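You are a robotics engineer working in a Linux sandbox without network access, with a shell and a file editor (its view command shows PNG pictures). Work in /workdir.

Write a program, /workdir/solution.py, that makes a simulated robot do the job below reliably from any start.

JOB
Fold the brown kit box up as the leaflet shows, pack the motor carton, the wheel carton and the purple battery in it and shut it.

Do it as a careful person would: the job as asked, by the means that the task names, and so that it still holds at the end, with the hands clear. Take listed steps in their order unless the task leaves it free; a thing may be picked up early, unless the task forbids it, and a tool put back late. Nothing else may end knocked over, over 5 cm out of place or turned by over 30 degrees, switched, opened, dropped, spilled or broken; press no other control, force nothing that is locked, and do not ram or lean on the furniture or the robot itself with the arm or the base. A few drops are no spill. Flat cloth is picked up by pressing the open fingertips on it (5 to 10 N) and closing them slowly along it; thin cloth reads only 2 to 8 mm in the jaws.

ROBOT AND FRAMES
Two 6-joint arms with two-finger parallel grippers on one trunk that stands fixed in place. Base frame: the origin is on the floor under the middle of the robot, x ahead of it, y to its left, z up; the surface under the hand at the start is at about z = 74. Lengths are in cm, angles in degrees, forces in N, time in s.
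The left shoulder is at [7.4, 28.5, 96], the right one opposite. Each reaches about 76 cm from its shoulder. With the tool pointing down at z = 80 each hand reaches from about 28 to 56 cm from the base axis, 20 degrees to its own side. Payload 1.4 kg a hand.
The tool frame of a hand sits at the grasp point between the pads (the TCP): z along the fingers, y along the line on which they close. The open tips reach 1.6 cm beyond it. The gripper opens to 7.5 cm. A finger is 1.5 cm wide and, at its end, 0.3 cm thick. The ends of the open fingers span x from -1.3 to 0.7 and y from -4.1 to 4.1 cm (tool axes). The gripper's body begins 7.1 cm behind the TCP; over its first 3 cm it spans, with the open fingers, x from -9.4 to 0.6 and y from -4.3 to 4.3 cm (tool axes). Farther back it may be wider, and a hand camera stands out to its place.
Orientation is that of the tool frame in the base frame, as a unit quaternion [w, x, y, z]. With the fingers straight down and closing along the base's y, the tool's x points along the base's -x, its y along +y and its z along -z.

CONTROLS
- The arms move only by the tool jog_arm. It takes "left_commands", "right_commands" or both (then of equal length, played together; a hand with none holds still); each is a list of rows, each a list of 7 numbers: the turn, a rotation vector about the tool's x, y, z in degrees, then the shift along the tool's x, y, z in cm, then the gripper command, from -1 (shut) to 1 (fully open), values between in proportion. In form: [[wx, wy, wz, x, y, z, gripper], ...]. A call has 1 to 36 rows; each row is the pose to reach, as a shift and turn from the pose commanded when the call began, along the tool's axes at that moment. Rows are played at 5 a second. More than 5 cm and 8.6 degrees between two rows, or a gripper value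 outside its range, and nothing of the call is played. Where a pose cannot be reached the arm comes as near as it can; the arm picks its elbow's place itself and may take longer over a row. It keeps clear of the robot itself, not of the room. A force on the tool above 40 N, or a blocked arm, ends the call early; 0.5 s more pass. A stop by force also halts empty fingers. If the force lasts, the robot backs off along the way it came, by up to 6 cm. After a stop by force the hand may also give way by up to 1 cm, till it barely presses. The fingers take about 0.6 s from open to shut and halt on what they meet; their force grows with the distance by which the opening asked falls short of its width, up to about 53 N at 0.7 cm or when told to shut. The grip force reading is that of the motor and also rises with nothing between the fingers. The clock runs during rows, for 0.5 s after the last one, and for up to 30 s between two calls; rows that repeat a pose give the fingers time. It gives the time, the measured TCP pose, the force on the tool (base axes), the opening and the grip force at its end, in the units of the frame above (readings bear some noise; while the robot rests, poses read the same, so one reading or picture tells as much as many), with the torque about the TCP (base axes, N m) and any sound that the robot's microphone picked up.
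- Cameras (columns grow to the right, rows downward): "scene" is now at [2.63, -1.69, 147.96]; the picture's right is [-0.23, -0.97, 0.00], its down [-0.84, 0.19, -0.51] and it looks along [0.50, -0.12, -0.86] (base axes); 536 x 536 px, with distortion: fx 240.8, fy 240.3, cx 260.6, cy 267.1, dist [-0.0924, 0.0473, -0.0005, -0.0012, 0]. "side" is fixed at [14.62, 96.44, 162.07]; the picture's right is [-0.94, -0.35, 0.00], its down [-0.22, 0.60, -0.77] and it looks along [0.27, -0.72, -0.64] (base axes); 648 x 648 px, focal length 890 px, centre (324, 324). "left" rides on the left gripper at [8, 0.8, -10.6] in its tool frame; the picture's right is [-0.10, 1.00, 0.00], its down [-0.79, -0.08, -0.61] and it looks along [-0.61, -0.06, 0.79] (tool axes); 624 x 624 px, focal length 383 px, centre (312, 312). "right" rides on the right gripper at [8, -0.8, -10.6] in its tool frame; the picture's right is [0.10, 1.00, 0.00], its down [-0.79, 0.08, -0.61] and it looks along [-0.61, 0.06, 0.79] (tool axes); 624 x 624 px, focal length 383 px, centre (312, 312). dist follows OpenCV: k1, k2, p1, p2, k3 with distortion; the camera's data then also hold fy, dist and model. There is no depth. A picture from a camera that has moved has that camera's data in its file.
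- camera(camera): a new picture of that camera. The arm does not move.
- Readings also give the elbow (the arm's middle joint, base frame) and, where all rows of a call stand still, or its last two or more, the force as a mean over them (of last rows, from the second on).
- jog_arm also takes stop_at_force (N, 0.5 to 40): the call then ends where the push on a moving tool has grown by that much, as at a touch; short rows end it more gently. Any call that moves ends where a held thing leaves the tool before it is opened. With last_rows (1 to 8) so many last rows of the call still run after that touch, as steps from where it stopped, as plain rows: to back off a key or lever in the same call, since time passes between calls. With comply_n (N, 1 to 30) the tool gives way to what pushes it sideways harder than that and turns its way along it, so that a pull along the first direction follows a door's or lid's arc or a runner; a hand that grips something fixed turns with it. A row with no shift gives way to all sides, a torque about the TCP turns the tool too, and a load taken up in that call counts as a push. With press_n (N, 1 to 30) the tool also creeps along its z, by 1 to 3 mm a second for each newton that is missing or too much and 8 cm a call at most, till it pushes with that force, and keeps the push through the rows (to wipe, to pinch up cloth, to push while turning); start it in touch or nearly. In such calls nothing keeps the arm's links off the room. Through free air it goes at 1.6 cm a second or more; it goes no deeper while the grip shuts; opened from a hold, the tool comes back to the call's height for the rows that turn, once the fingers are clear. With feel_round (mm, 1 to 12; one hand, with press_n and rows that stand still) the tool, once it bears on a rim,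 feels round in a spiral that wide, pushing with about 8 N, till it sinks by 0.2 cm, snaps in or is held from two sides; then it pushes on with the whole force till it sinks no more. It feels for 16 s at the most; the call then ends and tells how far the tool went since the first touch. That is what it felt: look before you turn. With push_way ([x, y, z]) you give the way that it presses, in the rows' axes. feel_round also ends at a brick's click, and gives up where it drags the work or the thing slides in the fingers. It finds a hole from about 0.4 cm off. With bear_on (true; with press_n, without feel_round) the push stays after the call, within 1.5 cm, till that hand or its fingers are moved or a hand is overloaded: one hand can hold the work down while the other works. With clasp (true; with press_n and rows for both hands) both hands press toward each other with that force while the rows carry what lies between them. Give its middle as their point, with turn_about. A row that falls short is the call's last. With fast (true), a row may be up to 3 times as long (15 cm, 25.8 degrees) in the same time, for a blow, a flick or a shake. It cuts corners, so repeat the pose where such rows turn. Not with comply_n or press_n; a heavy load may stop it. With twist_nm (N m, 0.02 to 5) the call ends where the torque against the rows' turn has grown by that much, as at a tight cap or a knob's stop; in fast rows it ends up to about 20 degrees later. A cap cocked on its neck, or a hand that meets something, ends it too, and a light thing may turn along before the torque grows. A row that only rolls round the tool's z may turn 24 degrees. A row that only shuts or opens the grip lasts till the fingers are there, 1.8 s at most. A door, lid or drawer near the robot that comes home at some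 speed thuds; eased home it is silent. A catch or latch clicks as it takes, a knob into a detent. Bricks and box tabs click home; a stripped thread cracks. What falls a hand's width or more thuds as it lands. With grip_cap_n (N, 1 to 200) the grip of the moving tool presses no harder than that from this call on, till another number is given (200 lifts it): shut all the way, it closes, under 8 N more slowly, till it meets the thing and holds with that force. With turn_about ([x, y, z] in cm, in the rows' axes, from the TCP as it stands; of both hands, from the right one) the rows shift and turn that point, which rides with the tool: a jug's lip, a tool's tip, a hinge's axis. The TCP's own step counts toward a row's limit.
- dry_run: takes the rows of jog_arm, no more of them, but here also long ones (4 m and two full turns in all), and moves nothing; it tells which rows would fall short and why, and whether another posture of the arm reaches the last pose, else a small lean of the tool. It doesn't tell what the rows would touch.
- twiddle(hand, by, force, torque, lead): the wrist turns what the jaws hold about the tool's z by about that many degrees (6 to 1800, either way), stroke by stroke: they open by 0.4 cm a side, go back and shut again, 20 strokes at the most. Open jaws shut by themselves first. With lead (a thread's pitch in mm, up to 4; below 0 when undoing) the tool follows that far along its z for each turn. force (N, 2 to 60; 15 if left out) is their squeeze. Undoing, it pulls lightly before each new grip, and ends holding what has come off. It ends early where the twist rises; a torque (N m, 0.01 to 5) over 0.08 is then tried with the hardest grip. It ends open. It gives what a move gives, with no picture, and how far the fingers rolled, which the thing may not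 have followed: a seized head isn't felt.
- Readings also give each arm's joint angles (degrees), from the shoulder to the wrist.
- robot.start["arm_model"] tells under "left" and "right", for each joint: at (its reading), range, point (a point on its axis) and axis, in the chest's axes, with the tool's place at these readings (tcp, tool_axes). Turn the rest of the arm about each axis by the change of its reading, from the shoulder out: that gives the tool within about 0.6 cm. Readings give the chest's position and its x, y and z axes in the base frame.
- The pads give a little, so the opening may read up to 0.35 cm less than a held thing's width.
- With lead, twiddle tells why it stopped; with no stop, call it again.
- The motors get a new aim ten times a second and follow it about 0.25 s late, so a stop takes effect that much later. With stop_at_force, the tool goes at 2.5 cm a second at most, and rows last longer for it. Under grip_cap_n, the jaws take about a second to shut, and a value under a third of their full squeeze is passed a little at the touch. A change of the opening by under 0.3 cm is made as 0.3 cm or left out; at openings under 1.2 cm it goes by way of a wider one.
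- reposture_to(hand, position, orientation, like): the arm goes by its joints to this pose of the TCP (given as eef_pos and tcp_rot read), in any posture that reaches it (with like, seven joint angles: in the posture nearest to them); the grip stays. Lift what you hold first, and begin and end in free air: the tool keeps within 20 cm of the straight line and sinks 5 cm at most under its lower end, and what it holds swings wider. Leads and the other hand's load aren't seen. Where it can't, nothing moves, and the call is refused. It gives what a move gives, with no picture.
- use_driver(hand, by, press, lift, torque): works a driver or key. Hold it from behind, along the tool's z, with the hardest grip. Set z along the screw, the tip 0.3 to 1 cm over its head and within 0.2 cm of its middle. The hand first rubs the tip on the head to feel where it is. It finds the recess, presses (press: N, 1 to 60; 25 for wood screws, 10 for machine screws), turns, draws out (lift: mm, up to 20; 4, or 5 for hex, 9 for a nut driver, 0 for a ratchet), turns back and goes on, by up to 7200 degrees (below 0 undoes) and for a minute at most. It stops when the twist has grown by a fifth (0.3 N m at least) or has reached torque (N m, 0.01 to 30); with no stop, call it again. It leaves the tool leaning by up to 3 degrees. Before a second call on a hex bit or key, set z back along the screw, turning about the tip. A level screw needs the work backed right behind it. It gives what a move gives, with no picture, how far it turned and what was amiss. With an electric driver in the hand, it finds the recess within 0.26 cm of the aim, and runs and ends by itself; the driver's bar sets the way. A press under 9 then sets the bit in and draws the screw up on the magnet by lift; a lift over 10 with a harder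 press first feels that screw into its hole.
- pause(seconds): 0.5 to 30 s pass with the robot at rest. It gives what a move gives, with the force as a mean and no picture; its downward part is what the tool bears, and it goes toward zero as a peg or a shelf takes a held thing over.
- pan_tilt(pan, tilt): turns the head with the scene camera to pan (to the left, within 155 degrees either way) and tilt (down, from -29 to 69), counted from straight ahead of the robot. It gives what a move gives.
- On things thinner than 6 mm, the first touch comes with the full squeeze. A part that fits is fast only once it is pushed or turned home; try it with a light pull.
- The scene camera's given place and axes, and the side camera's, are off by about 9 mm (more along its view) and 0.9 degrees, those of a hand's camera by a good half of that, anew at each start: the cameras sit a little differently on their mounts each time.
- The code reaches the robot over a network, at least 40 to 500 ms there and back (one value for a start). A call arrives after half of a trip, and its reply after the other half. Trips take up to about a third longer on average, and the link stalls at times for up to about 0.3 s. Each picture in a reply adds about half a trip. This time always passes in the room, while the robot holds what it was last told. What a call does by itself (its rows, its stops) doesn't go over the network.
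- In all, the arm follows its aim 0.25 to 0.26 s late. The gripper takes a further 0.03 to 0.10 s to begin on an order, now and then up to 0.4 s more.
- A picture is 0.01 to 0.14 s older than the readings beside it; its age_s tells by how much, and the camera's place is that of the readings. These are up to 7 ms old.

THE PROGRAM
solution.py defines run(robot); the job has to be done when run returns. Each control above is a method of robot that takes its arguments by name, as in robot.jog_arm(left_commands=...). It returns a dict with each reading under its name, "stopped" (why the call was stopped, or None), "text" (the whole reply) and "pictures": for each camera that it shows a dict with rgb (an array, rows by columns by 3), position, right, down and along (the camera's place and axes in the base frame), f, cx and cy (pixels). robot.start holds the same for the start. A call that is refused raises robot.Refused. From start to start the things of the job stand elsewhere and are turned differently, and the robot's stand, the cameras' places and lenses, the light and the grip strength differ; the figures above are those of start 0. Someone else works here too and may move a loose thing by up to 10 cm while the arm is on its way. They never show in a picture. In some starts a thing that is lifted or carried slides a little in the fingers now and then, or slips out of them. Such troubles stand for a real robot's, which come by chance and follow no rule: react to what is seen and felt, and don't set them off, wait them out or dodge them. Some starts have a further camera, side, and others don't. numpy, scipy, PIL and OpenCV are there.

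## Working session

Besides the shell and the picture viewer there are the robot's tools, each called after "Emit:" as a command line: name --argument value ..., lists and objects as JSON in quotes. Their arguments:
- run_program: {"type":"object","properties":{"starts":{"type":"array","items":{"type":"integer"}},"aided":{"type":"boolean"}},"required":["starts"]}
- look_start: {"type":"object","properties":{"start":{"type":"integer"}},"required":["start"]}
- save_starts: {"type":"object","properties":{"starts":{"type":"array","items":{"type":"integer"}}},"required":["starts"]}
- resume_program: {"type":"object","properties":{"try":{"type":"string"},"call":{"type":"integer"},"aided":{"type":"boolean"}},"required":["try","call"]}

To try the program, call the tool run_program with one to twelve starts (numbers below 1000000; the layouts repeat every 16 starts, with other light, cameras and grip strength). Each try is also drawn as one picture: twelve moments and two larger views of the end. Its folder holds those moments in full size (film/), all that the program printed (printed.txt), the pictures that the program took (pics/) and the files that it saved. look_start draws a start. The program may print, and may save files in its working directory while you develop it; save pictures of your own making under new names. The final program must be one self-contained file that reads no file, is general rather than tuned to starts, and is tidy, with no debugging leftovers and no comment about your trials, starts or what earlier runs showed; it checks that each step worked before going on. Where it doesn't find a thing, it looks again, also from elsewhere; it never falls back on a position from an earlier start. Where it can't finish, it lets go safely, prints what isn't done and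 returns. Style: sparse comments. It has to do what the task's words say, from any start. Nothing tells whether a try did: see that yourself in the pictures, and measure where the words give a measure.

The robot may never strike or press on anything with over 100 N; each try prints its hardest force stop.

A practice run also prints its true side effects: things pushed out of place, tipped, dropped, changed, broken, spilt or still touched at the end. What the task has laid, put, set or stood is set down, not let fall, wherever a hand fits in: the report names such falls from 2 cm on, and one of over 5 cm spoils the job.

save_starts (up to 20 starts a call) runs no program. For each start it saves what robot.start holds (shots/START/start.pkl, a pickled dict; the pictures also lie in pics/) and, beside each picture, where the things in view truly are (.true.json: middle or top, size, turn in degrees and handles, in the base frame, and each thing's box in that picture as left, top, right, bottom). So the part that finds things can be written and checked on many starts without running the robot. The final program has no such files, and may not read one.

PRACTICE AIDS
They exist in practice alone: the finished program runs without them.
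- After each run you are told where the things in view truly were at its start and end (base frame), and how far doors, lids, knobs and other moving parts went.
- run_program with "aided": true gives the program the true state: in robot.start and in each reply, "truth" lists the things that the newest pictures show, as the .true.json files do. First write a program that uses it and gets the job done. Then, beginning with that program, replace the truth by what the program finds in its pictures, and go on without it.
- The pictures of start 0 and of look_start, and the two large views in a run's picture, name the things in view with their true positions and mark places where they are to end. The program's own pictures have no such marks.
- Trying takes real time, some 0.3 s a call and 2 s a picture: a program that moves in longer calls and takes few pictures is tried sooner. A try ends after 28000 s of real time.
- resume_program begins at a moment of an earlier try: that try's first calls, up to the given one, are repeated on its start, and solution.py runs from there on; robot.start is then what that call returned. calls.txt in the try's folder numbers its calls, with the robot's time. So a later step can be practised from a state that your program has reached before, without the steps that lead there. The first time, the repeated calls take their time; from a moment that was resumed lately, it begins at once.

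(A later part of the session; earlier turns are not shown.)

```bash
cd /workdir && cat dev/e50.py && cat dev/debug.py && cat mk.py && cat dev/mock.py && cat show.sh
```

```text
def exp(body, box):
    P['mute'] = NAMES[1:4] + ['left side', 'right side', 'left front ear', 'right front ear', 'left back ear', 'right back ear']
    raise_back(body, box); look(body, box, back_wall=40, lid=10)
    fold_flap(body, box); home(body, box, 'left'); look(body, box, lid_flap=80)
    shut_lid(body, box); look(body, box)


import builtins, pickle, time, base64, zlib, traceback
np.set_printoptions(suppress=True, linewidth=220, precision=2)
_out = open('out.txt', 'w')
def print(*a):
    builtins.print(*a, file=_out, flush=True)

class D:
    T, fresh, log, pics, calls, clock, last, cps = {}, [], [], [], 0, 0.0, None, {}

def _back():
    t = D.T['brown kit box']
    q = (V(*D.T['lid']['centre']) - t['centre']) @ rot(Z, t['yaw']) @ rot(X, t['tilt'])
    def miss(b):
        R, o = frames({'back wall': b, 'lid': D.T['lid']['now']})['lid']
        return np.linalg.norm((R @ V(0, 21.625, 0.15) + o - (0, 0, 0.15) - q)[1:])
    D.T['back wall'] = dict(D.T.get('back wall', {}), now=float(min(np.arange(-20, 100, 0.5), key=miss)))

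def _note(r):
    for t in r.get('truth') or []:
        D.T[t['name'].replace('brown kit box ', '')] = t
    if 'lid' in [t['name'].replace('brown kit box ', '') for t in r.get('truth') or []] and 'brown kit box' in D.T: _back()
    D.fresh = [t['name'].replace('brown kit box ', '') for t in r.get('truth') or []]
    if 'clock' in r: D.clock = r['clock']
    if 'left_eef_pos' in r: D.last = r

_call = Body.call
def _logged(s, control, **kw):
    r = _call(s, control, **kw)
    D.calls += 1
    _note(r)
    D.log.append((D.calls, control, {k: v for k, v in r.items() if k not in ('pictures', 'truth', 'text')}))
    if control == 'camera':
        D.pics.append(dict(call=D.calls, cam=kw['camera'], pic=r['pictures'][kw['camera']], truth=r.get('truth'), arms={h: dict(vars(a), aim=dict(vars(a.aim))) for h, a in s.arm.items()}))
    else:
        for line in r['text'].split('\n'):
            k = line.split(':')[0]
            if not (k.startswith(('left_', 'right_', 'chest', 'head', 'clock')) or 'joints allow' in k or 'so far' in k):
                print('   !!', D.calls, line)
    return r
Body.call = _logged

def true_box(box):
    t = D.T['brown kit box']
    tilt = t['tilt'] if t['tilt'] > 1.5 else 0
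    box.move(*(V(*t['centre']) + rot(Z, t['yaw']) @ V(0, 8.8 * (1 - cos(tilt)) + 0.15 * sin(tilt), 0))[:2], t['yaw'], tilt)
    for n in NAMES[1:]:
        if n in D.T and 'now' in D.T[n]: box.angles[n] = D.T[n]['now']

SHORT = {n: ''.join(w[0] for w in n.split()).upper() for n in NAMES}
SHORT.update({'lid': 'LID', 'lid flap': 'FLAP'})
def state(body, box, tag='', *hands):
    t = D.T.get('brown kit box')
    msg = f"[{D.calls} {D.clock:.0f}s] {tag}:"
    if t:
        d = box.local(V(*t['centre']))
        msg += f" box {d[0]:.1f} {d[1]:.1f} {d[2]:.1f} y{(t['yaw'] - box.place[2] + 180) % 360 - 180:.0f} t{t['tilt']:.0f} | " + ' '.join(f"{SHORT[n]} {D.T[n]['now']:.0f}" for n in NAMES if (n in D.fresh or n == 'back wall' and 'lid' in D.fresh) and n not in P.get('mute', ()) and 'now' in D.T[n] and abs(D.T[n]['now']) > 0.5)
    f = lambda v: ','.join(f'{x:.1f}' for x in v)
    for h in hands:
        a = body.arm[h]
        msg += f" | {h[0]} {f(box.local(a.place()))} e {f((a.place() - a.aim.p) @ box.R)} F {','.join(f'{x:.0f}' for x in a.force() @ box.R)} g {a.gap:.1f}/{D.last[h + '_gripper_force']:.0f}"
    print(msg)
    D.cps[D.calls] = snapshot(body, box)

def snapshot(body, box):
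    arms = {h: dict(vars(a), aim=dict(vars(a.aim))) for h, a in body.arm.items()}
    return pickle.dumps(dict(arms=arms, box=vars(box), calls=D.calls, T=D.T))

def checkpoint(name, body, box):
    D.cps[name] = snapshot(body, box)
    print('checkpoint', name, 'call', D.calls)

def restore(robot):
    S = pickle.loads(zlib.decompress(base64.b64decode(SAVED)))
    body = Body.__new__(Body); body.robot = robot; body.arm = {}
    for h, d in S['arms'].items():
        a = body.arm[h] = Arm.__new__(Arm); a.unsure = True; vars(a).update(d); a.aim = Aim(**d['aim'])
    box = Box(0, 0, 0); vars(box).update(S['box'])
    D.calls, D.T = S['calls'], S['T']
    if 'lid' in D.T: _back()
    if type(robot).__name__ == 'Mock': robot.resume(body, D.T)
    return body, box

def begin(robot):
    body = Body(robot)
    body.doubt = V(1.5, 1.5, 0.9)
    for h in HANDS:
        body.settle(h, PARKED[h])
    box = find_blank(body)
    state(body, box, 'scene')
    if D.T:
        true_box(box); body.doubt = V(0.03, 0.03, 0.1)
    if type(robot).__name__ != 'Mock': calibrate(body, box)
    for a in body.arm.values(): print(a.slack, a.sag)
    checkpoint('cal', body, box)
    return body, box

def run(robot):
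    _note(robot.start)
    body = None
    try:
        body, box = restore(robot) if 'SAVED' in globals() else begin(robot)
        if type(robot).__name__ == 'Mock': robot.body, robot.box = body, box
        exp(body, box)
    except Trouble as e:
        print('FAILED', e, [f'{f.name}:{f.lineno}' for f in traceback.extract_tb(e.__traceback__)][1:4])
        if body: 
            state(body, box, 'at failure', *HANDS)
            body.call('camera', camera='side' if 'side' in robot.start.get('pictures', {}) or globals().get('HAS_SIDE') else 'scene')
    finally:
        pickle.dump((D.log, D.pics), open('log.pkl', 'wb'))
        pickle.dump(D.cps, open('cps.pkl', 'wb'))


MOCK = lambda body: type(body.robot).__name__ == 'Mock'
def look(body, box, **fake):
    if MOCK(body):
        box.angles.update({k.replace('_', ' '): v for k, v in fake.items()}); return
    body.view('side' if globals().get('HAS_SIDE', True) else 'scene')
    state(body, box, 'look')
    true_box(box)
    D.cps[D.calls] = snapshot(body, box)

def attempt(body, box, f, *a, **k):
    try:
        f(body, box, *a, **k)
    except Trouble as e:
        print(f.__name__, a, e)
        if not MOCK(body):
            state(body, box, 'stop', *HANDS); body.recover()

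def peek(body, box, tag='peek'):
    if not MOCK(body): body.view('side' if globals().get('HAS_SIDE', True) else 'scene'); state(body, box, tag)
#!/usr/bin/env python3
# mk.py exp.py [run checkpoint]
import sys, base64, zlib, glob, os, pickle
mods=[m for m in ('kin','model','see','body','sight','job','debug') if os.path.exists(f'/workdir/dev/{m}.py')]
s=''.join(open(f'/workdir/dev/{m}.py').read() for m in mods)+'\n\n'+open(f'/workdir/dev/{sys.argv[1]}.py').read()
if len(sys.argv)>2:
    d=glob.glob(f'/workdir/runs/{sys.argv[2]}*')[0]; k=sys.argv[3]; raw=open(f'{d}/cp_{k}.pkl','rb').read() if os.path.exists(f'{d}/cp_{k}.pkl') else pickle.load(open(f'{d}/cps.pkl','rb'))[int(k) if k.isdigit() else k]
    n=int(d.split('start')[1])
    s+=f'\nSAVED={base64.b64encode(zlib.compress(raw))!r}\nHAS_SIDE={os.path.exists(d+"/pics/000_side.png") or os.path.exists(f"/workdir/shots/{n}/pics/000_side.png")}\n'
    print('resume',os.path.basename(d),pickle.loads(raw)['calls'])
open('/workdir/solution.py','w').write(s)
import sys, json, glob, os, runpy, pickle
sys.path.insert(0,'/workdir/dev')
from kin import *
import coll
class Mock:
    body=None
    class Refused(Exception): pass
    def __init__(s, n):
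        s.start=pickle.load(open(f'/workdir/shots/{n}/start.pkl','rb'))
        T={}
        for f in glob.glob(f'/workdir/shots/{n}/pics/*.true.json'):
            for t in json.load(open(f))['things']: T[t['name']]=t
        if len(sys.argv)>4: T['brown kit box']['centre'][:2]=map(float,sys.argv[2:4]); T['brown kit box']['yaw']=float(sys.argv[4])
        s.start['truth']=list(T.values()); s.trace=[]; s.near={}
        s.cur=dict(s.start,text='clock: 0'); s.P={h:(np.array(s.start[h+'_eef_pos']),quat_R(s.start[h+'_tcp_rot'])) for h in HANDS}
    def resume(s, body, T):
        s.cur['truth']=list(T.values())
        for h,a in body.arm.items(): s.P[h]=fk(h,a.sent); s.put(h,*fk(h,a.q))
    def put(s,h,p,R): s.cur[h+'_eef_pos']=list(p); s.cur[h+'_tcp_rot']=R_quat(R)
    def reposture_to(s,hand,position,orientation):
        s.P[hand]=np.array(position),quat_R(orientation); s.put(hand,*s.P[hand]); return dict(s.cur)
    def jog_arm(s, left_commands=None, right_commands=None, **kw):
        part=sys._getframe(3).f_locals['part']; hands=sys._getframe(3).f_locals['hands']; body=sys._getframe(3).f_locals['s']
        f=sys._getframe(3); 
        while f.f_code.co_name in ('play','go','swing','<lambda>','push','land','leave'): f=f.f_back
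        for row in part:
            Q={h:(row[hands.index(h)][0],row[hands.index(h)][2]) if h in hands else (body.arm[h].sent,body.arm[h].aim) for h in HANDS}
            A={h:ik(h,Q[h][1].tcp,Q[h][1].R) for h in HANDS}; g={h:Q[h][1].gap for h in HANDS}
            v=[coll.apart(A['left'],A['right'],*g.values()),coll.apart(Q['left'][0],Q['right'][0],*g.values()),min(min(coll.plate(h,A[h],g[h]),coll.plate(h,Q[h][0],g[h])) for h in HANDS),min(coll.floor(h,A[h],g[h]) for h in HANDS),min(body.arm[h].room(Q[h][1]) for h in HANDS),0]
            k=f"""{f.f_code.co_name}:{f.f_lineno}:{f.f_locals.get("side",f.f_locals.get("name",""))}"""; s.near[k]=np.minimum(s.near.get(k,99),v)
        off=np.max([abs(r[0]-body.arm[h].joints(r[2])) for row in part for h,r in zip(hands,row)],0); s.near[k][5]=min(s.near[k][5],-max(np.linalg.norm(rotvec(fk(h,r[0])[1].T@fk(h,body.arm[h].joints(r[2]))[1])) for h,r in zip(hands,part[-1])))
        if os.environ.get('OFF') and off.max()>9: print(sys._getframe(1).f_globals['D'].calls+1,k,off.round(0),np.max([np.linalg.norm(fk(h,r[0])[0]-fk(h,body.arm[h].joints(r[2]))[0]) for row in part for h,r in zip(hands,row)]).round(1))
        for row in part: s.trace.append({h:(dict(vars(row[hands.index(h)][2])) if h in hands else dict(vars(body.arm[h].aim))) for h in HANDS})
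        for h,rows in (('left',left_commands),('right',right_commands)):
            if rows is None: continue
            assert 1<=len(rows)<=36
            p0,R0=s.P[h]; pp,Rp=p0,R0
            for row in rows:
                R=R0@turned(row[:3]); p=p0+R0@row[3:6]
                k=3 if kw.get('fast') else 1
                assert np.linalg.norm(p-pp)<=5*k and np.linalg.norm(rotvec(R.T@Rp))<=8.6*k, ('row too long',np.linalg.norm(p-pp),np.linalg.norm(rotvec(R.T@Rp)))
                pp,Rp=p,R
            s.P[h]=(p,R); s.put(h,*fk(h,body.arm[h].joints(part[-1][hands.index(h)][2]))); s.cur[h+'_finger_gap']=(rows[-1][6]+1)*3.75 or (6.0 if kw.get('grip_cap_n',200)<30 else 0)
        s.cur['clock']+=len(part)*0.2+0.7
        return dict(s.cur)
    def camera(s,camera): return dict(pictures={camera:s.start['pictures'].get(camera,s.start['pictures']['scene'])},truth=s.cur['truth'])
    def pause(s,seconds): return s.cur
    def pan_tilt(s,**k): return s.cur
if __name__=='__main__':
    os.chdir('/workdir/tmp')
    m=Mock(int(sys.argv[1])); runpy.run_path(os.environ.get('SOL','/workdir/solution.py'))['run'](m); pickle.dump(m.trace,open('trace.pkl','wb'))
    bad=[l for l in open('out.txt') if 'FAILED' in l or 'cannot' in l]
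    print(bad or 'mock ok', round(m.cur['clock']))
    for k,v in m.near.items():
        if (v<(2,1.5,1,0.5,4,-15)).any(): print('  near',k,'arms/sent/plate/table/joint/endlag',v.round(1))
#!/bin/bash
# show.sh [cols] [size]: output and pictures of the newest run
R=${RUN:-$(ls -d runs/* | tail -1)}; echo $R; cat $R/out.txt 2>/dev/null | cut -c1-260; tail -5 $R/printed.txt | cut -c1-300
F=$(ls $R/pics/*.png | grep -v /000_); [ -n "$F" ] && python3 dev/mont.py tmp/a.png ${1:-4} ${2:-480} $F
```

```bash
cd /workdir && cat dev/kin.py dev/model.py dev/body.py
```

```text
import itertools
import math
import re

import cv2
import numpy as np
from scipy.fft import fft2, ifft2
from scipy.optimize import least_squares
from scipy.spatial.transform import Rotation as Rot

X, Y, Z = np.eye(3)
DOWN = np.diag([-1.0, 1.0, -1.0])
HANDS = ('left', 'right')
SIDE = {'left': 1.0, 'right': -1.0}
LIMITS = np.array([[-148, 173], [-88, 118], [2, 175], [-88, 88], [2, 178], [-118, 118]], float)
V = lambda *a: np.array(a, float)


def quat_R(q):
    return Rot.from_quat([q[1], q[2], q[3], q[0]]).as_matrix()


def R_quat(R):
    q = Rot.from_matrix(R).as_quat()
    return [float(v) for v in (q[3], q[0], q[1], q[2])]


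def unit(v):
    v = np.asarray(v, float)
    return v / np.linalg.norm(v)


def rot(axis, deg):
    return cv2.Rodrigues(unit(axis) * math.radians(deg))[0]


def rotvec(R):
    return np.degrees(Rot.from_matrix(R).as_rotvec())


TOOL0 = np.array([[0, 0, 1.0], [0, 1, 0], [-1, 0, 0]])


def fk(h, q, links=False):
    s = SIDE[h]
    R1 = rot(Z, -s * q[0])
    sh = V(6, 30 * s, 96) + R1 @ V(2, 0, 0)
    el = sh + R1 @ rot(Y, q[1]) @ V(0, 0, 26.4)
    R3 = R1 @ rot(Y, q[1] + q[2] - 90)
    j4 = el + R3 @ V(24.5, 0, 6)
    R4 = R3 @ rot(Y, q[3])
    w = j4 + R4 @ V(7.4, 0, 0)
    R = R4 @ rot(Z, s * (q[4] - 90)) @ rot(X, -s * q[5]) @ TOOL0
    p = w + R @ V(4.4, 0, 16.63)
    return (p, R, (sh, el, j4, w, R4)) if links else (p, R)


def ik(h, p, R):
    s = SIDE[h]
    w = p - R @ V(4.4, 0, 16.63) - V(6, 30 * s, 96)
    yaw = math.degrees(math.atan2(w[1], w[0]))
    Rl = rot(Z, -yaw) @ R
    z = Rl[:, 2]
    side = math.degrees(math.asin(np.clip(z[1], -1, 1)))
    pitch = math.atan2(-z[2], z[0])
    r = math.hypot(w[0], w[1]) - 2 - 7.4 * math.cos(pitch)
    u = w[2] + 7.4 * math.sin(pitch)
    a, b, d = 26.4, math.hypot(24.5, 6), math.hypot(r, u)
    if d > a + b - 0.05 or d < 5:
        return None
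    q2 = 90 - math.degrees(math.atan2(u, r) + math.acos((a * a + d * d - b * b) / (2 * a * d)))
    q3 = 180 - math.degrees(math.acos((a * a + b * b - d * d) / (2 * a * b))) + math.degrees(math.atan2(6, 24.5))
    pitch = math.degrees(pitch)
    M = (rot(Y, pitch) @ rot(Z, side)).T @ Rl @ TOOL0.T
    roll = math.degrees(math.atan2(M[2, 1], M[1, 1]))
    return V(-s * yaw, q2, q3, pitch + 90 - q2 - q3, 90 + s * side, -s * roll)


def margin(h, p, R):
    q = ik(h, p, R)
    return -99.0 if q is None else float(min((q - LIMITS[:, 0]).min(), (LIMITS[:, 1] - q).min()))


def jacobian(h, q):
    p, R = fk(h, q)
    J = np.zeros((6, 6))
    for j in range(6):
        p2, R2 = fk(h, q + 0.01 * np.eye(6)[j])
        J[:3, j] = (p2 - p) / 0.01
        J[3:, j] = rotvec(R2 @ R.T) / 0.01
    return J


def turned(vector):
    return cv2.Rodrigues(np.radians(np.asarray(vector, float)))[0]


def tool(z, x):
    """The tool's axes with the fingers along z and the camera's side towards x."""
    z = unit(z)
    x = unit(np.asarray(x, float) - z * (z @ x))
    return np.column_stack([x, np.cross(z, x), z])

# The kit box in its own frame: u across, v towards the lid, w up, from the middle of the floor's underside.
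CARD = 0.3


def _panels():
    both = lambda half: half + [(-u, v) for u, v in half[::-1]]
    P = {
        'floor': (None, None, both([(9.15, -8.65), (9.15, 8.62)])),
        'front wall': ('floor', (0, -8.65, 0, -1), both([(9.22, -13.45), (9.22, -8.65)])),
        'wall top': ('front wall', (0, -13.45, 0, -1), both([(8.85, -14.15), (8.85, -13.45)])),
        'inner wall': ('wall top', (0, -14.15, 0, -1), both([(3.2, -18.6), (3.4, -19.0), (6.6, -19.0), (6.8, -18.6), (8.6, -18.6), (8.8, -14.15)])),
        'back wall': ('floor', (0, 8.62, 0, 1), both([(9.15, 8.62), (9.15, 13.5)])),
        'lid': ('back wall', (0, 13.5, 0, 1), both([(8.7, 13.5), (8.7, 29.75)])),
        'lid flap': ('lid', (0, 29.75, 0, 1), both([(8.2, 29.75), (7.0, 33.7)])),
    }
    for name, s in (('left', -1), ('right', 1)):
        m = lambda pts: [(s * u, v) for u, v in pts][::s]
        P[name + ' side'] = ('floor', (s * 9.15, 0, s, 0), m([(9.15, -8.3), (13.95, -8.3), (13.95, 8.33), (9.15, 8.33)]))
        P[name + ' front ear'] = (name + ' side', (0, -8.3, 0, -1), m([(9.4, -14.2), (12.7, -14.2), (13.7, -12.3), (13.7, -8.3), (9.4, -8.3)]))
        P[name + ' back ear'] = (name + ' side', (0, 8.33, 0, 1), m([(9.4, 8.33), (13.7, 8.33), (13.7, 12.0), (12.7, 13.8), (9.4, 13.8)]))
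        P[name + ' lid wing'] = ('lid', (s * 8.7, 0, s, 0), m([(8.7, 14.1), (9.8, 14.5), (11.4, 16.15), (12.65, 18.4), (12.65, 27.5), (8.7, 29.0)]))
    return {n: (p, h, np.array(q, float)) for n, (p, h, q) in P.items()}


PANELS = _panels()
NAMES = list(PANELS)
SLOTS = [np.array([(s * 3.15, -8.25), (s * 3.15, -7.72), (s * 6.85, -7.72), (s * 6.85, -8.25)][::s]) for s in (-1, 1)]


def frames(angles):
    """For each panel the turn and shift that take it from the flat blank to its place."""
    F = {'floor': (np.eye(3), np.zeros(3))}
    for n, (parent, hinge, _) in PANELS.items():
        if parent:
            R, t = F[parent]
            at = V(hinge[0], hinge[1], CARD / 2)
            H = rot(np.cross(V(*hinge[2:], 0), Z), angles.get(n, 0.0))
            F[n] = R @ H, t + R @ (at - H @ at)
    return F


def _sites(step=1.3):
    """Short pieces of the cut edges and creases: panel, middle, half length as a vector, and the child for a crease."""
    out = []
    for k, (n, (parent, hinge, poly)) in enumerate(PANELS.items()):
        for ring in [poly] + (SLOTS if n == 'floor' else []):
            for a, b in zip(ring, np.roll(ring, -1, 0)):
                length = np.linalg.norm(b - a)
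                count = max(1, round(length / step))
                for i in range(count if length > 0.8 else 0):
                    mid = a + (b - a) * (i + 0.5) / count
                    on = [c for c, (p, h, _) in PANELS.items() if n in (c, p) and h and abs((mid - h[:2]) @ h[2:]) < 0.01]
                    if n not in on:
                        out.append((k, *mid, CARD / 2, *((b - a) / count / 2), 0, NAMES.index(on[0]) if on else -1))
    out = np.array(out)
    return out[:, 0].astype(int), out[:, 1:4], out[:, 4:7], out[:, 7].astype(int)


SITE_PANEL, SITE_AT, SITE_HALF, SITE_CHILD = _sites()


def inside(poly, q):
    a, b = poly[:, None], np.roll(poly, -1, 0)[:, None]
    with np.errstate(divide='ignore', invalid='ignore'):
        cross = ((a[..., 1] > q[:, 1]) != (b[..., 1] > q[:, 1])) & (
            q[:, 0] < a[..., 0] + (q[:, 1] - a[..., 1]) * (b[..., 0] - a[..., 0]) / (b[..., 1] - a[..., 1]))
    return cross.sum(0) % 2 == 1


def hidden(F, eye, P, slack=0.5):
    """Which of the points P some panel hides from the eye."""
    out = np.zeros(len(P), bool)
    far = np.linalg.norm(P - eye, axis=1)
    for n, (R, t) in F.items():
        e, q = (eye - t) @ R, (P - t) @ R
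        with np.errstate(divide='ignore', invalid='ignore'):
            s = (CARD / 2 - e[2]) / (q[:, 2] - e[2])
        cut = (s > 0) & ((1 - s) * far > slack) & (abs(q[:, 2] - CARD / 2) > 0.2)
        if cut.any():
            out[cut] |= inside(PANELS[n][2], e[:2] + (q[cut, :2] - e[:2]) * s[cut, None])
    return out


TABLE = 74.0
OPEN = 7.5
TIP = V(0, 0, 1.6)
SLACK = V(0.26, 1.25, 0.76, 0.71, 0.70, 0.63)  # degrees that friction keeps each joint short of its command
STIFF = V(80, 80, 80, 10, 10, 10)  # N m per radian
BULK = V(2, 3, 4.5, 3.5, 3.7, 4, 5, 3.5)
STAND = V(16, 89.3)  # front and top of the plate that the arms stand on
FLEX = 0.1  # share of a joint's give under load that its reading does not show


class Trouble(Exception):
    pass


class Aim:
    """A true pose of the tool, given by the place p of its point `at`, with the opening and the force to exert there."""
    def __init__(s, p, R, gap=0.0, F=(0, 0, 0), at=TIP):
        s.p, s.R, s.gap, s.F, s.at = np.array(p, float), R, gap, np.array(F, float), np.array(at, float)

    @property
    def tcp(s):
        return s.p - s.R @ s.at

    def but(s, **changes):
        return Aim(**{**vars(s), **changes})

    def on(s, at):
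        return s.but(p=s.tcp + s.R @ at, at=at)

    def shifted(s, *d):
        return s.but(p=s.p + np.ravel(d))

    def eased(s, shift=0.0):
        return s.but(p=s.p + shift, F=np.zeros(3))

    def about(s, point, axis, degrees):
        turn = rot(axis, degrees)
        return s.but(p=point + turn @ (s.p - point), R=turn @ s.R)

    def towards(s, other, t):
        mix = lambda a, b: a + (b - a) * t
        return Aim(mix(s.p, other.p), s.R @ turned(rotvec(s.R.T @ other.R) * t), mix(s.gap, other.gap), mix(s.F, other.F), mix(s.at, other.at))


class Arm:
    """One arm, with the measured errors of its joints and of its camera's mount."""
    def __init__(s, name, reading):
        s.name = name
        s.offset, s.mount = np.zeros(6), np.zeros(6)
        s.slack, s.sag, s.lags = SLACK.copy(), np.zeros(6), []
        s.read(reading)
        s.rest()

    def read(s, reading):
        s.q = ik(s.name, np.array(reading[s.name + '_eef_pos'], float), quat_R(reading[s.name + '_tcp_rot']))
        s.gap = reading[s.name + '_finger_gap']

    def rest(s):
        s.sent, s.way, s.unsure = s.q, np.zeros(6), True
        s.aim = Aim(*fk(s.name, s.q + s.offset), s.gap, at=np.zeros(3)).on(TIP)

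    def strain(s):
        """Degrees by which the load keeps each joint from its command."""
        return s.sent + s.sag - s.q - s.way * s.slack

    def pose(s):
        return fk(s.name, s.q + s.offset - FLEX * s.strain())

    def place(s, at=None):
        p, R = s.pose()
        return p + R @ (s.aim.at if at is None else at)

    def joints(s, aim):
        q = ik(s.name, aim.tcp, aim.R)
        return None if q is None else q - s.offset

    def room(s, aim):
        """Degrees left to the nearest joint limit."""
        q = s.joints(aim)
        return -99.0 if q is None else min((q - LIMITS[:, 0]).min(), (LIMITS[:, 1] - q).min())

    def free(s, aim):
        """Whether the aim is well within reach, with camera and wrist clear of the robot's own stand."""
        return s.room(aim) > 6 and (np.linalg.norm(np.maximum(s.bulk(aim)[:, ::2] - STAND, 0), axis=1) - BULK > 1.5).all()

    def bulk(s, aim):
        """The middles of balls with the radii BULK that stand for fingers, camera, gripper, wrist and forearm."""
        _, _, (_, elbow, bend, wrist, R) = fk(s.name, ik(s.name, aim.tcp, aim.R), True)
        hand = aim.tcp + np.array([(-1.5, 0, -3), (8, 0, -11), (-4.4, 0, -9), (-4.4, 0, -13)]) @ aim.R.T
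        return np.vstack([hand, wrist, wrist + 5.5 * R[:, 2], bend, 0.7 * bend + 0.3 * elbow])

    def reachable(s, aim):
        """The aim, with the fingers tipped away from the shoulder as far as the joints need it."""
        across = np.cross(aim.p - (6, 30 * SIDE[s.name], 0), Z)
        for tip in range(0, 25):
            tipped = aim.but(R=rot(across, tip) @ aim.R)
            if s.room(tipped) > 4:
                return tipped
        return aim

    def levers(s, q, at):
        J = jacobian(s.name, q + s.offset)
        return 0.573 * J[:3].T + np.cross(J[3:].T, fk(s.name, q + s.offset)[1] @ at / 100)

    def commands(s, aims):
        """Joint commands that reach the aims against friction and press with their force."""
        before, way, out = s.joints(s.aim), s.way, []
        for aim in aims:
            if s.room(aim) < 1.0:
                raise Trouble(f'the {s.name} hand cannot reach {aim.p.round(1)}')
            q = s.joints(aim)
            way, before = np.clip(way + (q - before) / 0.15, -1, 1), q
            push = np.degrees(s.levers(q, aim.at) @ aim.F / STIFF) * (1 + FLEX) if aim.F.any() else 0
            out.append((np.clip(q + way * s.slack - s.sag + push, LIMITS[:, 0] + 0.3, LIMITS[:, 1] - 0.3), way, aim))
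        return out

    def learn(s):
        """Refits friction and sag from where the arm has come to rest in free air."""
        s.lags.append((s.way, s.q - s.sent + s.way * SLACK))
        way, lag = map(np.array, zip(*s.lags[-30:]))
        for j in range(6):
            A = np.c_[-way[:, j], np.ones(len(way))] * (abs(way[:, j, None]) > 0.9)
            more, s.sag[j] = np.linalg.solve(A.T @ A + np.diag([0.7, 1.5]), A.T @ lag[:, j])
            s.slack[j] = SLACK[j] + more

    def force(s):
        """The force exerted at the aim's point, from the joints' springs less their friction."""
        torque = STIFF * np.radians(s.strain())
        w = 1 / (STIFF * np.radians(s.slack))
        return np.linalg.lstsq(s.levers(s.q, s.aim.at) * w[:, None], torque * w, rcond=None)[0]

    def camera(s, q, eye, offset=None, mount=None):
        p, R = fk(s.name, q + (s.offset if offset is None else offset))
        mount = s.mount if mount is None else mount
        return p + R @ (eye[0] + mount[:3]), R @ turned(mount[3:]) @ eye[1]


class Body:
    def __init__(s, robot):
        s.robot = robot
        s.arm = {h: Arm(h, robot.start) for h in HANDS}

    def call(s, control, **arguments):
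        try:
            reply = getattr(s.robot, control)(**arguments)
        except s.robot.Refused as why:
            raise Trouble(f'{control} was refused: {why}')
        for arm in s.arm.values():
            if arm.name + '_eef_pos' in reply:
                arm.read(reply)
        return reply

    def settle(s, hand, aim):
        """Goes to the aim through free air, and so learns the commanded pose anew."""
        arm = s.arm[hand]
        before, arm.sent = arm.q, arm.joints(aim)
        p, R = fk(hand, arm.sent)
        s.call('reposture_to', hand=hand, position=p.tolist(), orientation=R_quat(R))
        arm.way, arm.unsure = np.clip((arm.sent - before) / SLACK, -1, 1), False
        arm.aim = Aim(*arm.pose(), arm.aim.gap, at=np.zeros(3)).on(TIP)

    def recover(s):
        """Draws both hands back from whatever they touch."""
        rows = {h + '_commands': [[0, 0, 0, 0, 0, -back, min(a.gap + 1.5, OPEN) / 3.75 - 1] for back in (0, 0, 2, 4, 6)] for h, a in s.arm.items()}
        s.call('jog_arm', **rows)
        for h, arm in s.arm.items():
            arm.rest()
            s.settle(h, arm.aim.shifted(0, 2 * SIDE[h], 5))

    def go(s, step=2.0, turn=4.5, rows=1, hold=0, by_joints=False, **options):
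        """Moves the named hands together through an aim or a list of aims each."""
        goals = {h: options.pop(h) for h in HANDS if h in options}
        goals = {h: [s.arm[h].aim, *map(s.arm[h].reachable, g if isinstance(g, list) else [g])] for h, g in goals.items()}
        paths = {h: [] for h in goals}
        for k in range(max(map(len, goals.values())) - 1):
            legs = {h: (g[min(k, len(g) - 1)], g[min(k + 1, len(g) - 1)]) for h, g in goals.items()}
            n = max(max(np.linalg.norm(b.tcp - a.tcp) / step, np.linalg.norm(rotvec(a.R.T @ b.R)) / turn,
                        np.linalg.norm(b.F - a.F) / 2.5, rows) for a, b in legs.values())
            for h, (a, b) in legs.items():
                shares = np.linspace(0, 1, math.ceil(n) + 1)[1:]
                if by_joints:
                    q0, q1 = ik(h, a.tcp, a.R), ik(h, b.tcp, b.R)
                    if q1 is None:
                        raise Trouble(f'the {h} hand cannot reach {b.p.round(1)}')
                    paths[h] += [Aim(*fk(h, q0 + (q1 - q0) * t), b.gap, at=np.zeros(3)).on(b.at) for t in shares]
                else:
                    paths[h] += [a.towards(b, t) for t in shares]
        return s.play({h: p + p[-1:] * hold for h, p in paths.items()}, **options)

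    def play(s, paths, carrying=False, **options):
        """Plays the aims row by row. Card sliding between the fingers ends a call, but only counts as a loss when carrying."""
        hands = list(paths)
        now, plan = [(s.arm[h].sent,) for h in hands], []
        for k, row in enumerate(zip(*[s.arm[h].commands(paths[h]) for h in hands])):
            poses = [(fk(h, a[0]), fk(h, b[0])) for h, a, b in zip(hands, now, row)]
            n = math.ceil(max(max(np.linalg.norm(a[0] - b[0]) / 4.6, np.linalg.norm(rotvec(a[1].T @ b[1])) / 8.0, 1) for a, b in poses))
            plan += [(k, [(a[0] + (b[0] - a[0]) * (i + 1) / n, *b[1:]) for a, b in zip(now, row)]) for i in range(n)]
            now = row
        size = math.ceil(len(plan) / math.ceil(len(plan) / 36))
        for first in range(0, len(plan), size):
            numbers, part = zip(*plan[first:first + size])
            commands = {}
            for k, h in enumerate(hands):
                p0, R0 = fk(h, s.arm[h].sent)
                rows = [(*fk(h, row[k][0]), row[k][2].gap) for row in part]
                commands[h + '_commands'] = [[*rotvec(R0.T @ R).tolist(), *(R0.T @ (p - p0)).tolist(), float(np.clip(gap / 3.75 - 1, -1, 1))]
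                                             for p, R, gap in rows]
            reply = s.call('jog_arm', **commands, **options)
            for h, last in zip(hands, part[-1]):
                s.arm[h].sent, s.arm[h].way, s.arm[h].aim = last
            if reply['stopped'] or 'out of reach' in reply['text']:
                paths = {h: paths.get(h, [arm.aim] * len(paths[hands[0]])) for h, arm in s.arm.items()}
                for arm in s.arm.values():
                    arm.rest()
                row = re.search(r'row (\d+)', reply['stopped'] or '')
                if carrying or not row or 'left the tool' not in reply['stopped']:
                    raise Trouble(reply['stopped'] or 'a move fell short')
                done = numbers[min(int(row.group(1)), len(part)) - 1]
                return s.play({h: p[done + 1:] or p[-1:] for h, p in paths.items()}, **options)
        return reply

    def swing(s, **goals):
        s.go(step=3.0, turn=5.5, hold=2, by_joints=True, **goals)
        for h in goals:
            arm = s.arm[h]
            if arm.unsure or abs(arm.strain()).max() > 2:
                s.settle(h, arm.aim)
            else:
                arm.learn()

    def view(s, camera):
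        view = View(s.call('camera', camera=camera)['pictures'][camera])
        view.arm = s.arm.get(camera)
        if view.arm:
            view.q = view.arm.q
            p, R = fk(camera, view.q)
            view.eye = R.T @ (view.p - p), R.T @ view.R
            view.p, view.R = view.arm.camera(view.q, view.eye)
        return cardish(view)
```

```bash
cd /workdir && cat dev/see.py dev/sight.py dev/coll.py dev/lib.py
```

```text
class View:
    """A picture with its camera; R holds the camera's right, down and along as columns."""
    def __init__(s, pic):
        s.rgb = pic['rgb']
        s.p, s.R = np.array(pic['position'], float), np.array([pic['right'], pic['down'], pic['along']], float).T
        s.K = np.array([[pic['f'], 0, pic['cx']], [0, pic.get('fy', pic['f']), pic['cy']], [0, 0, 1]], float)
        if 'dist' in pic:
            s.rgb = cv2.undistort(s.rgb, s.K, np.array(pic['dist'], float))
        c = cv2.GaussianBlur(s.rgb.astype(np.float32), (0, 0), 0.6)
        s.grey = np.log(c[..., :2].mean(2) + 10)
        s.free = np.ones(s.grey.shape, np.uint8)

    def project(s, P, pose=None):
        p, R = pose or (s.p, s.R)
        q = (P - p) @ R
        return q[..., :2] / np.maximum(q[..., 2:], 1e-3) * s.K.diagonal()[:2] + s.K[:2, 2]

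    def ground(s, uv, z):
        d = np.concatenate([(uv - s.K[:2, 2]) / s.K.diagonal()[:2], np.ones_like(uv[..., :1])], -1) @ s.R.T
        return s.p + d * (z - s.p[2]) / d[..., 2:]

    def sample(s, image, uv):
        flat = uv.reshape(len(uv), -1, 2).astype(np.float32)
        return cv2.remap(image, flat, None, cv2.INTER_LINEAR, borderMode=cv2.BORDER_CONSTANT).reshape(uv.shape[:-1])


def placed(angles):
    F = frames(angles)
    R = np.array([F[n][0] for n in NAMES])[SITE_PANEL]
    t = np.array([F[n][1] for n in NAMES])[SITE_PANEL]
    return F, R, np.einsum('nij,nj->ni', R, SITE_AT) + t


class Edges:
    """How well the picture shows each piece of edge, at offsets across its expected place."""
    def __init__(s, view, pose, angles, reach, which=None):
        eye = pose[0]
        F, R, P = placed(angles)
        half, up = np.einsum('nij,nj->ni', R, SITE_HALF), R[:, :, 2]
        out = np.cross(half, up)
        out /= np.linalg.norm(out, axis=1, keepdims=True)
        look = eye - P
        face = np.sign((look * up).sum(1))
        crease = SITE_CHILD >= 0
        bend = np.array([angles.get(n, 0.0) for n in NAMES])[SITE_CHILD] * crease
        shows = ~crease & ((look * out).sum(1) > 0)
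        s.lift = np.where(shows, 0, face * CARD / 2)[:, None] * up
        s.lift -= (crease * face * CARD / 2 * np.tan(np.radians(np.clip(bend, 0, 100)) / 2))[:, None] * out
        P = P + s.lift
        uv = view.project(P, pose)
        along = (view.project(P + half, pose) - view.project(P - half, pose)) / 2
        length = np.linalg.norm(along, axis=1)
        normal = along[:, ::-1] * [-1, 1] / (length[:, None] + 1e-6)
        across = lambda d: abs(((view.project(P + d, pose) - uv) * normal).sum(1))
        width = np.where(crease, across(0.3 * out), shows * across(CARD / 2 * up))
        ok = (((P - eye) @ pose[1][:, 2]) > 4) & (length > 1.5) & (view.sample(view.free, uv) > 0)
        ok &= ~crease | (abs((look * up).sum(1)) > 0.15 * np.linalg.norm(look, axis=1))
        if which is not None:
            ok &= which
        ok[ok] = ~hidden(F, eye, P[ok])
        s.view, s.ids = view, np.flatnonzero(ok)
        s.uv, s.normal, s.lift = uv[ok], normal[ok], s.lift[ok]
        s.offsets = np.arange(-reach, reach + 0.1, 0.5)
        if not ok.any():
            s.odds = np.zeros((0, len(s.offsets)))
            return
        pad = 16
        steps = np.arange(-reach - pad / 2, reach + pad / 2 + 0.1, 0.5)
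        grid = (s.uv[:, None, None] + steps[:, None, None] * s.normal[:, None, None]
                + np.linspace(-0.85, 0.85, 9)[:, None] * along[ok][:, None, None])
        grey, seen = view.sample(view.grey, grid).mean(2), view.sample(view.free, grid).min(2) > 0
        rows, mid = np.arange(len(grey))[:, None], np.arange(len(s.offsets)) + pad
        at = lambda k: grey[rows, mid + k]
        flank = np.clip(np.round(2 * width[ok] + 3), 4, pad).astype(int)[:, None]
        core = np.clip(np.round(width[ok]), 1, 4).astype(int)[:, None]
        line = np.minimum(at(flank), at(-flank)) - (at(core) + at(0) + at(-core)) / 3
        step = abs(at(2) + at(3) - at(-2) - at(-3) - 0.3 * (at(8) - at(-8))) / 2
        flat = (crease & (bend < 20))[ok, None]
        sure = (shows & (width > 0.6))[ok, None]
        strength = np.where(flat, line / 0.018, np.where(sure, np.maximum(line / 0.05, np.minimum(step / 0.04, 0.8)),
                                                         np.maximum(line / 0.05, step / 0.025)))
        strength = np.maximum(strength, 0)
        odds = 0.05 + strength ** 2 / (1 + strength ** 2) * (1 + 0.15 * np.minimum(strength, 6))
        valid = seen[rows, mid] & seen[rows, mid + flank] & seen[rows, mid - flank]
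        s.odds = np.where(valid, odds, 0.2)

    def shift(s, pose, P):
        return ((s.view.project(P[s.ids] + s.lift, pose) - s.uv) * s.normal).sum(1)

    def match(s, shift, sigma):
        """The likely offset of each piece near the given one, and its weight."""
        near = np.exp(-0.5 * ((s.offsets - shift[:, None]) / sigma) ** 2)
        w = near * s.odds ** 2
        total = w.sum(1) + 1e-9
        level = total / (near.sum(1) + 1e-9)
        return (w * s.offsets).sum(1) / total, level / (level + 0.1)

    def score(s, shift):
        k = np.clip(np.round((shift - s.offsets[0]) * 2), 0, len(s.offsets) - 1).astype(int)
        return np.log(s.odds[np.arange(len(k)), k] / 0.2)


def refine(views, state, x0, spread, sigmas=(6, 4, 3, 2, 1.5, 1), which=None):
    """Fits x to the edges in the views; state(x) gives each camera's pose in the box's frame, and the angles."""
    x = np.array(x0, float)
    for sigma in sigmas:
        poses, angles = state(x)
        edges = [Edges(v, p, angles, np.ceil(3 * sigma + 2), which) for v, p in zip(views, poses)]

        def shifts(x):
            poses, angles = state(x)
            P = placed(angles)[2]
            return [e.shift(p, P) for e, p in zip(edges, poses)]
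        zero = np.concatenate(shifts(x))
        J = np.array([np.concatenate(shifts(x + 0.01 * d)) - zero for d in np.eye(len(x))]).T / 0.01
        cuts, dx = np.cumsum([len(e.ids) for e in edges])[:-1], np.zeros(len(x))
        for _ in range(8):
            now = np.split(J @ dx, cuts)
            aim, w = map(np.concatenate, zip(*[e.match(d, sigma) for e, d in zip(edges, now)]))
            w = w / (1.0 + 0.3 * sigma ** 2)
            info = J.T @ (J * w[:, None])
            new = np.linalg.solve(info + np.diag(spread ** -2.0), J.T @ (w * aim) + (x0 - x) / spread ** 2)
            dx += 1.5 * (new - dx)
        x += dx
    scores = [e.score(d) for e, d in zip(edges, np.split(J @ dx, cuts))]
    return x, info, edges, scores


def cardish(view):
    """Leaves out of the view what is not coloured like card or wood."""
    c = cv2.GaussianBlur(view.rgb.astype(np.float32), (0, 0), 1.5)
    warm = (c[..., 0] - c[..., 2]) / (c[..., 0] + 8)
    other = cv2.morphologyEx((warm < 0.3).astype(np.uint8), cv2.MORPH_OPEN, np.ones((7, 7)))
    view.free = 1 - cv2.dilate(other, np.ones((7, 7)))
    return view


def search(view, middle, reach, yaws, scale, count=4):
    """The likeliest places (x, y, yaw) of the flat blank within reach of middle."""
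    n = cv2.getOptimalDFTSize(int(2 * (reach + 36) * scale))
    axis = (np.arange(n) - n // 2) / scale
    P = np.stack([*np.meshgrid(middle[0] + axis, middle[1] + axis), np.full((n, n), middle[2] + CARD)], -1)
    uv = view.project(P)
    seen = cv2.erode(view.sample(view.free, uv) * ((P - view.p) @ view.R[:, 2] > 3), np.ones((5, 5)))
    g = cv2.GaussianBlur(view.sample(cv2.GaussianBlur(view.grey, (0, 0), 0.1 + scale / 4), uv), (0, 0), 0.3 * scale)
    xx, yy, xy = (cv2.Sobel(g, -1, *d, ksize=3) for d in ((2, 0), (0, 2), (1, 1)))
    lines = (xx - yy + 2j * xy) * (xx + yy > 0) * seen
    lines /= abs(lines) + 4 * np.median(abs(lines[lines != 0])) if lines.any() else 1
    spectrum = fft2(lines.astype(np.complex64))
    at = np.concatenate([SITE_AT + t * SITE_HALF for t in (-0.75, -0.25, 0.25, 0.75)]) @ [1, 1j, 0]
    way = np.tile(SITE_HALF @ [1, 1j, 0], 4)
    near = abs(axis) <= reach
    found = []
    for yaw in yaws:
        turn = np.exp(1j * np.radians(yaw))
        q, pattern = at * turn * scale, np.zeros((n, n), np.complex64)
        np.add.at(pattern, (np.round(q.imag).astype(int), np.round(q.real).astype(int)), -(way * turn) ** 2 / abs(way))
        fit = ifft2(spectrum * fft2(pattern).conj()).real[near][:, near]
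        i, j = np.unravel_index(fit.argmax(), fit.shape)
        found.append((fit[i, j], middle[0] + axis[near][j], middle[1] + axis[near][i], yaw))
    best = []
    for _, *x in sorted(found, reverse=True):
        if all((abs(np.subtract(x, b)) > (2, 2, 3)).any() for b in best):
            best.append(np.array(x))
    return best[:count]


PARKED = {h: Aim((27, 42 * SIDE[h], 98), DOWN, OPEN) for h in HANDS}


class Box:
    """Where the box is believed to stand, and how far each panel is folded."""
    def __init__(s, *place):
        s.angles = {n: 0.0 for n in NAMES[1:]}
        s.move(*place)

    def move(s, x, y, yaw, tilt=0.0):
        """The tilt is about the front wall's foot."""
        s.place, s.tilt, s.R = V(x, y, yaw), tilt, rot(Z, yaw) @ rot(X, tilt)
        s.o = V(x, y, TABLE) + (s.R - rot(Z, yaw)) @ V(0, 8.8, 0)

    def moved(s, *place):
        other = Box(*place)
        other.angles = dict(s.angles)
        return other

    def folded(s, angles):
        other = s.moved(*s.place, s.tilt)
        other.angles.update(angles)
        return other

    def at(s, *uvw):
        return s.o + s.R @ np.ravel(uvw)

    def local(s, p):
        return (p - s.o) @ s.R

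    def aim(s, p, R, gap=0.0, F=(0, 0, 0), at=TIP):
        return Aim(s.at(p), s.R @ R, gap, s.R @ F, at)


def fit_blank(view, guesses, spread, sigmas):
    """The camera's pose over the flat blank: score, pose, and the information on shifts and turns about a point ahead of it."""
    best = None
    ahead = view.R[:, 2] * 15
    for x, y, yaw in guesses:
        B = rot(Z, yaw)
        pivot, arm, R = B.T @ (view.p + ahead - (x, y, TABLE)), -B.T @ ahead, B.T @ view.R
        state = lambda d: ([(pivot + d[:3] + turned(d[3:]) @ arm, turned(d[3:]) @ R)], {})
        d, info, _, (score,) = refine([view], state, np.zeros(6), spread, sigmas)
        if best is None or score.sum() > best[0].sum():
            best = score, state(d)[0][0], info
    return best if len(best[0]) > 50 and best[0].mean() > 0.85 else None


def find_blank(body):
    for pan, tilt in ((None, None), (10, 55), (-10, 62), (25, 62)):
        if pan is not None:
            body.call('pan_tilt', pan=pan, tilt=tilt)
        view = body.view('scene')
        guesses = search(view, V(42, 8, TABLE), 26, np.arange(-180, 180, 2), 3)
        fit = fit_blank(view, guesses, V(3, 3, 1, 0.7, 0.7, 3), (2, 1.5, 1, 1))
        if fit:
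            p, R = fit[1]
            yaw = rotvec(view.R @ R.T)[2]
            aside = rot(Z, yaw) @ (p - R[:, 2] * p[2] / R[2, 2])
            return Box(*(view.ground(view.K[:2, 2], TABLE) - aside)[:2], yaw)
    raise Trouble('the flat box was not found')


def fingertips(views):
    """The ends of the open fingers in the picture and on the tool; they are dark in every view."""
    red = np.max([cv2.GaussianBlur(v.rgb[..., 0].astype(np.float32), (0, 0), 0.5) for v in views], 0)
    ends, found = np.array([(0.5, s * (OPEN / 2 + 0.15), 1.55) for s in (-1, 1)]), []
    for corner in views[0].project(ends, views[0].eye).astype(int) - 40:
        w = cv2.resize(red[corner[1]:corner[1] + 90, corner[0]:corner[0] + 80], None, fx=4, fy=4, interpolation=cv2.INTER_CUBIC)
        dark = w < (np.percentile(w[200:], 5) + np.median(w[:200])) / 2
        labels = cv2.connectedComponents(cv2.morphologyEx(dark.astype(np.uint8), cv2.MORPH_OPEN, np.ones((9, 9))))[1]
        ys, xs = np.nonzero(labels == np.bincount(labels[-1], minlength=2)[1:].argmax() + 1)
        if not len(ys):
            raise Trouble('a fingertip does not show in its camera')
        found.append(corner + V(xs[ys < ys.min() + 16].mean() + 0.5, ys.min()) / 4 - 0.5)
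    return np.array(found), ends


def survey_poses(arm, box, count):
    """Poses over the blank that differ widely in their joints, the first looking straight down."""
    poses = []
    for v, out, across, roll in itertools.product((-6, 8), (0.1, 0.5, 0.9), (-0.5, 0, 0.5), (-90, -45, 0, 45, 90)):
        target = box.at(0, v, 0)
        radial = unit(target - (6, 30 * SIDE[arm.name], TABLE))
        R = tool(radial * out + np.cross(Z, radial) * across - Z, rot(Z, roll) @ -radial)
        aim = Aim(target - R[:, 2] * 11 / math.sqrt(-R[2, 2]) - R[:, 0] * 2, R, OPEN)
        parts = aim.p + np.array([(8, 0, -12), (-9, 0, -12), (0, 0, -20)]) @ R.T
        if arm.room(aim) > 10 and parts[:, 0].min() > 24 and parts[:, 2].min() > TABLE + 10 and parts[:, 0].max() < box.o[0] + 14:
            poses.append((aim, arm.joints(aim), (R @ V(-0.3, 0, 0.95))[2]))
    if len(poses) < count:
        raise Trouble(f'the box is out of the {arm.name} hand\'s reach')
    chosen = [min(poses, key=lambda p: p[2])]
    while len(chosen) < count:
        chosen.append(max(poses, key=lambda p: min(np.linalg.norm((p[1] - c[1]) * (2, 2, 2, 1, 1, 0.6)) for c in chosen)))
    return [c[0] for c in chosen]


def adjust(body, box, rough, sightings, tips):
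    """Fits the joints' errors, the cameras' mounts and the blank's place to all that was seen."""
    def misses(x):
        B, out = rot(Z, x[2]), [(x[:3] - rough) / body.doubt]
        for h, errors in zip(HANDS, x[3:].reshape(2, 12)):
            out.append(errors / np.repeat([3.5, 0.5, 0.5], [6, 3, 3]))
            for view, (p, R), weight in sightings[h]:
                P, C = view.arm.camera(view.q, view.eye, errors[:6], errors[6:])
                P, C = B.T @ (P - (*x[:2], TABLE)), B.T @ C
                out.append(weight @ np.r_[P + 15 * C[:, 2] - p - 15 * R[:, 2], rotvec(C @ R.T)])
            if h in tips:
                view, pixels, ends = tips[h]
                out.append((view.project(ends, (view.eye[0] + errors[6:9], turned(errors[9:]) @ view.eye[1])) - pixels).ravel())
        return np.concatenate(out)
    x = np.concatenate([box.place] + [np.r_[a.offset, a.mount] for a in body.arm.values()])
    x = least_squares(misses, x, loss='soft_l1', f_scale=2.0, x_scale='jac', max_nfev=30).x
    box.move(*x[:3])
    for arm, errors in zip(body.arm.values(), x[3:].reshape(2, 12)):
        arm.offset, arm.mount = errors[:6], errors[6:]
        arm.aim = Aim(*fk(arm.name, arm.sent - arm.way * arm.slack + arm.sag + arm.offset), arm.aim.gap, at=np.zeros(3)).on(TIP)
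    return misses(x)


def calibrate(body, box):
    rough, sightings, tips = box.place, {h: [] for h in HANDS}, {}
    for h, arm in body.arm.items():
        views = []
        for aim in survey_poses(arm, box, 10):
            body.swing(**{h: aim})
            view = body.view(h)
            views.append(view)
            fit = fit_blank(view, [box.place], V(1, 1, 1, 2, 2, 2), (6, 4, 3, 2, 1.5, 1)) if sightings[h] else None
            fit = fit or fit_blank(view, search(view, box.o, 7, box.place[2] + np.arange(-12, 13, 1.5), 4), V(3, 3, 3, 6, 6, 3), (10, 8, 6, 4, 3, 2, 1.5, 1, 1))
            if fit:
                noise = np.linalg.inv(fit[2] + 1e-3 * np.eye(6)) + np.diag(np.repeat([0.12, 0.3], 3) ** 2)
                sightings[h].append((view, fit[1], np.linalg.cholesky(np.linalg.inv(noise)).T))
                if len(sightings[h]) >= 6:
                    tips[h] = (view, *fingertips(views))
                m = adjust(body, box, rough, sightings, tips)
                print(h, len(fit[0]), round(fit[0].mean(), 2), 'rms', np.sqrt((m ** 2).mean()).round(2), arm.offset.round(1), arm.mount.round(2), box.place.round(2))  #DEV
            else: print(h, 'missed')  #DEV
            if h in tips:
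                break
        else:
            raise Trouble(f'the {h} camera did not make out the flat box')
        body.swing(**{h: PARKED[h]})
import numpy as np
from kin import *
_S=[('t',(0,0,0.5),1.0,1),('t',(-1.5,0,-3),1.8,1),('t',(-6,0,-6),2,1),('t',(-1,0,-6),2,1),('t',(-4.4,0,-9),4.5,0),('t',(-4.4,0,-13),3.5,0),('t',(8,0,-11),3,0),('t',(3,0,-11),2,0),('t',(7,0,-14),2,0),
   ('4',(7.4,0,0),3.7,0),('4',(7.4,0,5.5),4.0,0),('4',(0,2,0),4.1,0),('4',(0,-2,0),4.1,0),('4',(3.5,0,4),3.7,0),('f',(-6,0,0),3,0),('f',(-12,0,0),3,0),('f',(-18,0,0),3,0),('f',(-24.5,0,-6),4.5,0)]
_S=[(k,c,r,sg*f) for k,c,r,f in _S for sg in ((1,-1) if f else (1,))]
RAD=np.array([s[2] for s in _S])
def balls(h,q,gap):
    p,R,(sh,el,j4,w,R4)=fk(h,q,True); R3=R4@rot(Y,-q[3])
    return np.array([p+R@(V(*c)+Y*f*gap/2) if k=='t' else j4+R4@V(*c) if k=='4' else j4+R3@V(*c) for k,c,_,f in _S])
def apart(ql,qr,gl,gr):
    a,b=balls('left',ql,gl),balls('right',qr,gr)
    return (np.linalg.norm(a[:,None]-b[None],axis=2)-RAD[:,None]-RAD[None]).min()
def plate(h,q,gap):
    a=balls(h,q,gap)[:-2]; d=np.maximum(np.maximum(a-(16,45,89.3),V(-20,-45,83)-a),0)
    return (np.linalg.norm(d,axis=1)-RAD[:-2]).min()
def floor(h,q,gap):
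    return (balls(h,q,gap)[4:,2]-RAD[4:]).min()-74
import sys,pickle,json,glob,os,time
for _f in ('kin','model','see','body','sight'): exec(open(f'/workdir/dev/{_f}.py').read())
np.set_printoptions(suppress=True,linewidth=200,precision=2)
def draw(view,pose,angles,scores=None,edges=None,k=1):
    im=cv2.resize(view.rgb[...,::-1],None,fx=k,fy=k,interpolation=cv2.INTER_CUBIC).copy()
    e=Edges(view,pose,angles,2); sc=e.score(np.zeros(len(e.ids)))
    for p,s in zip(e.uv,sc): cv2.circle(im,(int((p[0]+.5)*k*8-4),int((p[1]+.5)*k*8-4)),10,(0,255,0) if s>0.3 else (0,0,255) if s<-0.3 else (0,255,255),-1,cv2.LINE_AA,3)
    return im
def grid(ims,cols,sz=None,out='/workdir/tmp/a.png'):
    ims=[cv2.resize(i,(sz,sz),interpolation=cv2.INTER_AREA) if sz else i for i in ims]
    while len(ims)%cols: ims.append(ims[0]*0)
    cv2.imwrite(out,np.vstack([np.hstack(ims[i:i+cols]) for i in range(0,len(ims),cols)]))
def start(n): return pickle.load(open(f'/workdir/shots/{n}/start.pkl','rb'))
def truth(n):
    return {t['name'].replace('brown kit box ',''):t for f in glob.glob(f'/workdir/shots/{n}/pics/*.true.json') for t in json.load(open(f))['things']}
def truebox(T): t=T['brown kit box']; return Box(*t['centre'][:2],t['yaw'])
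```

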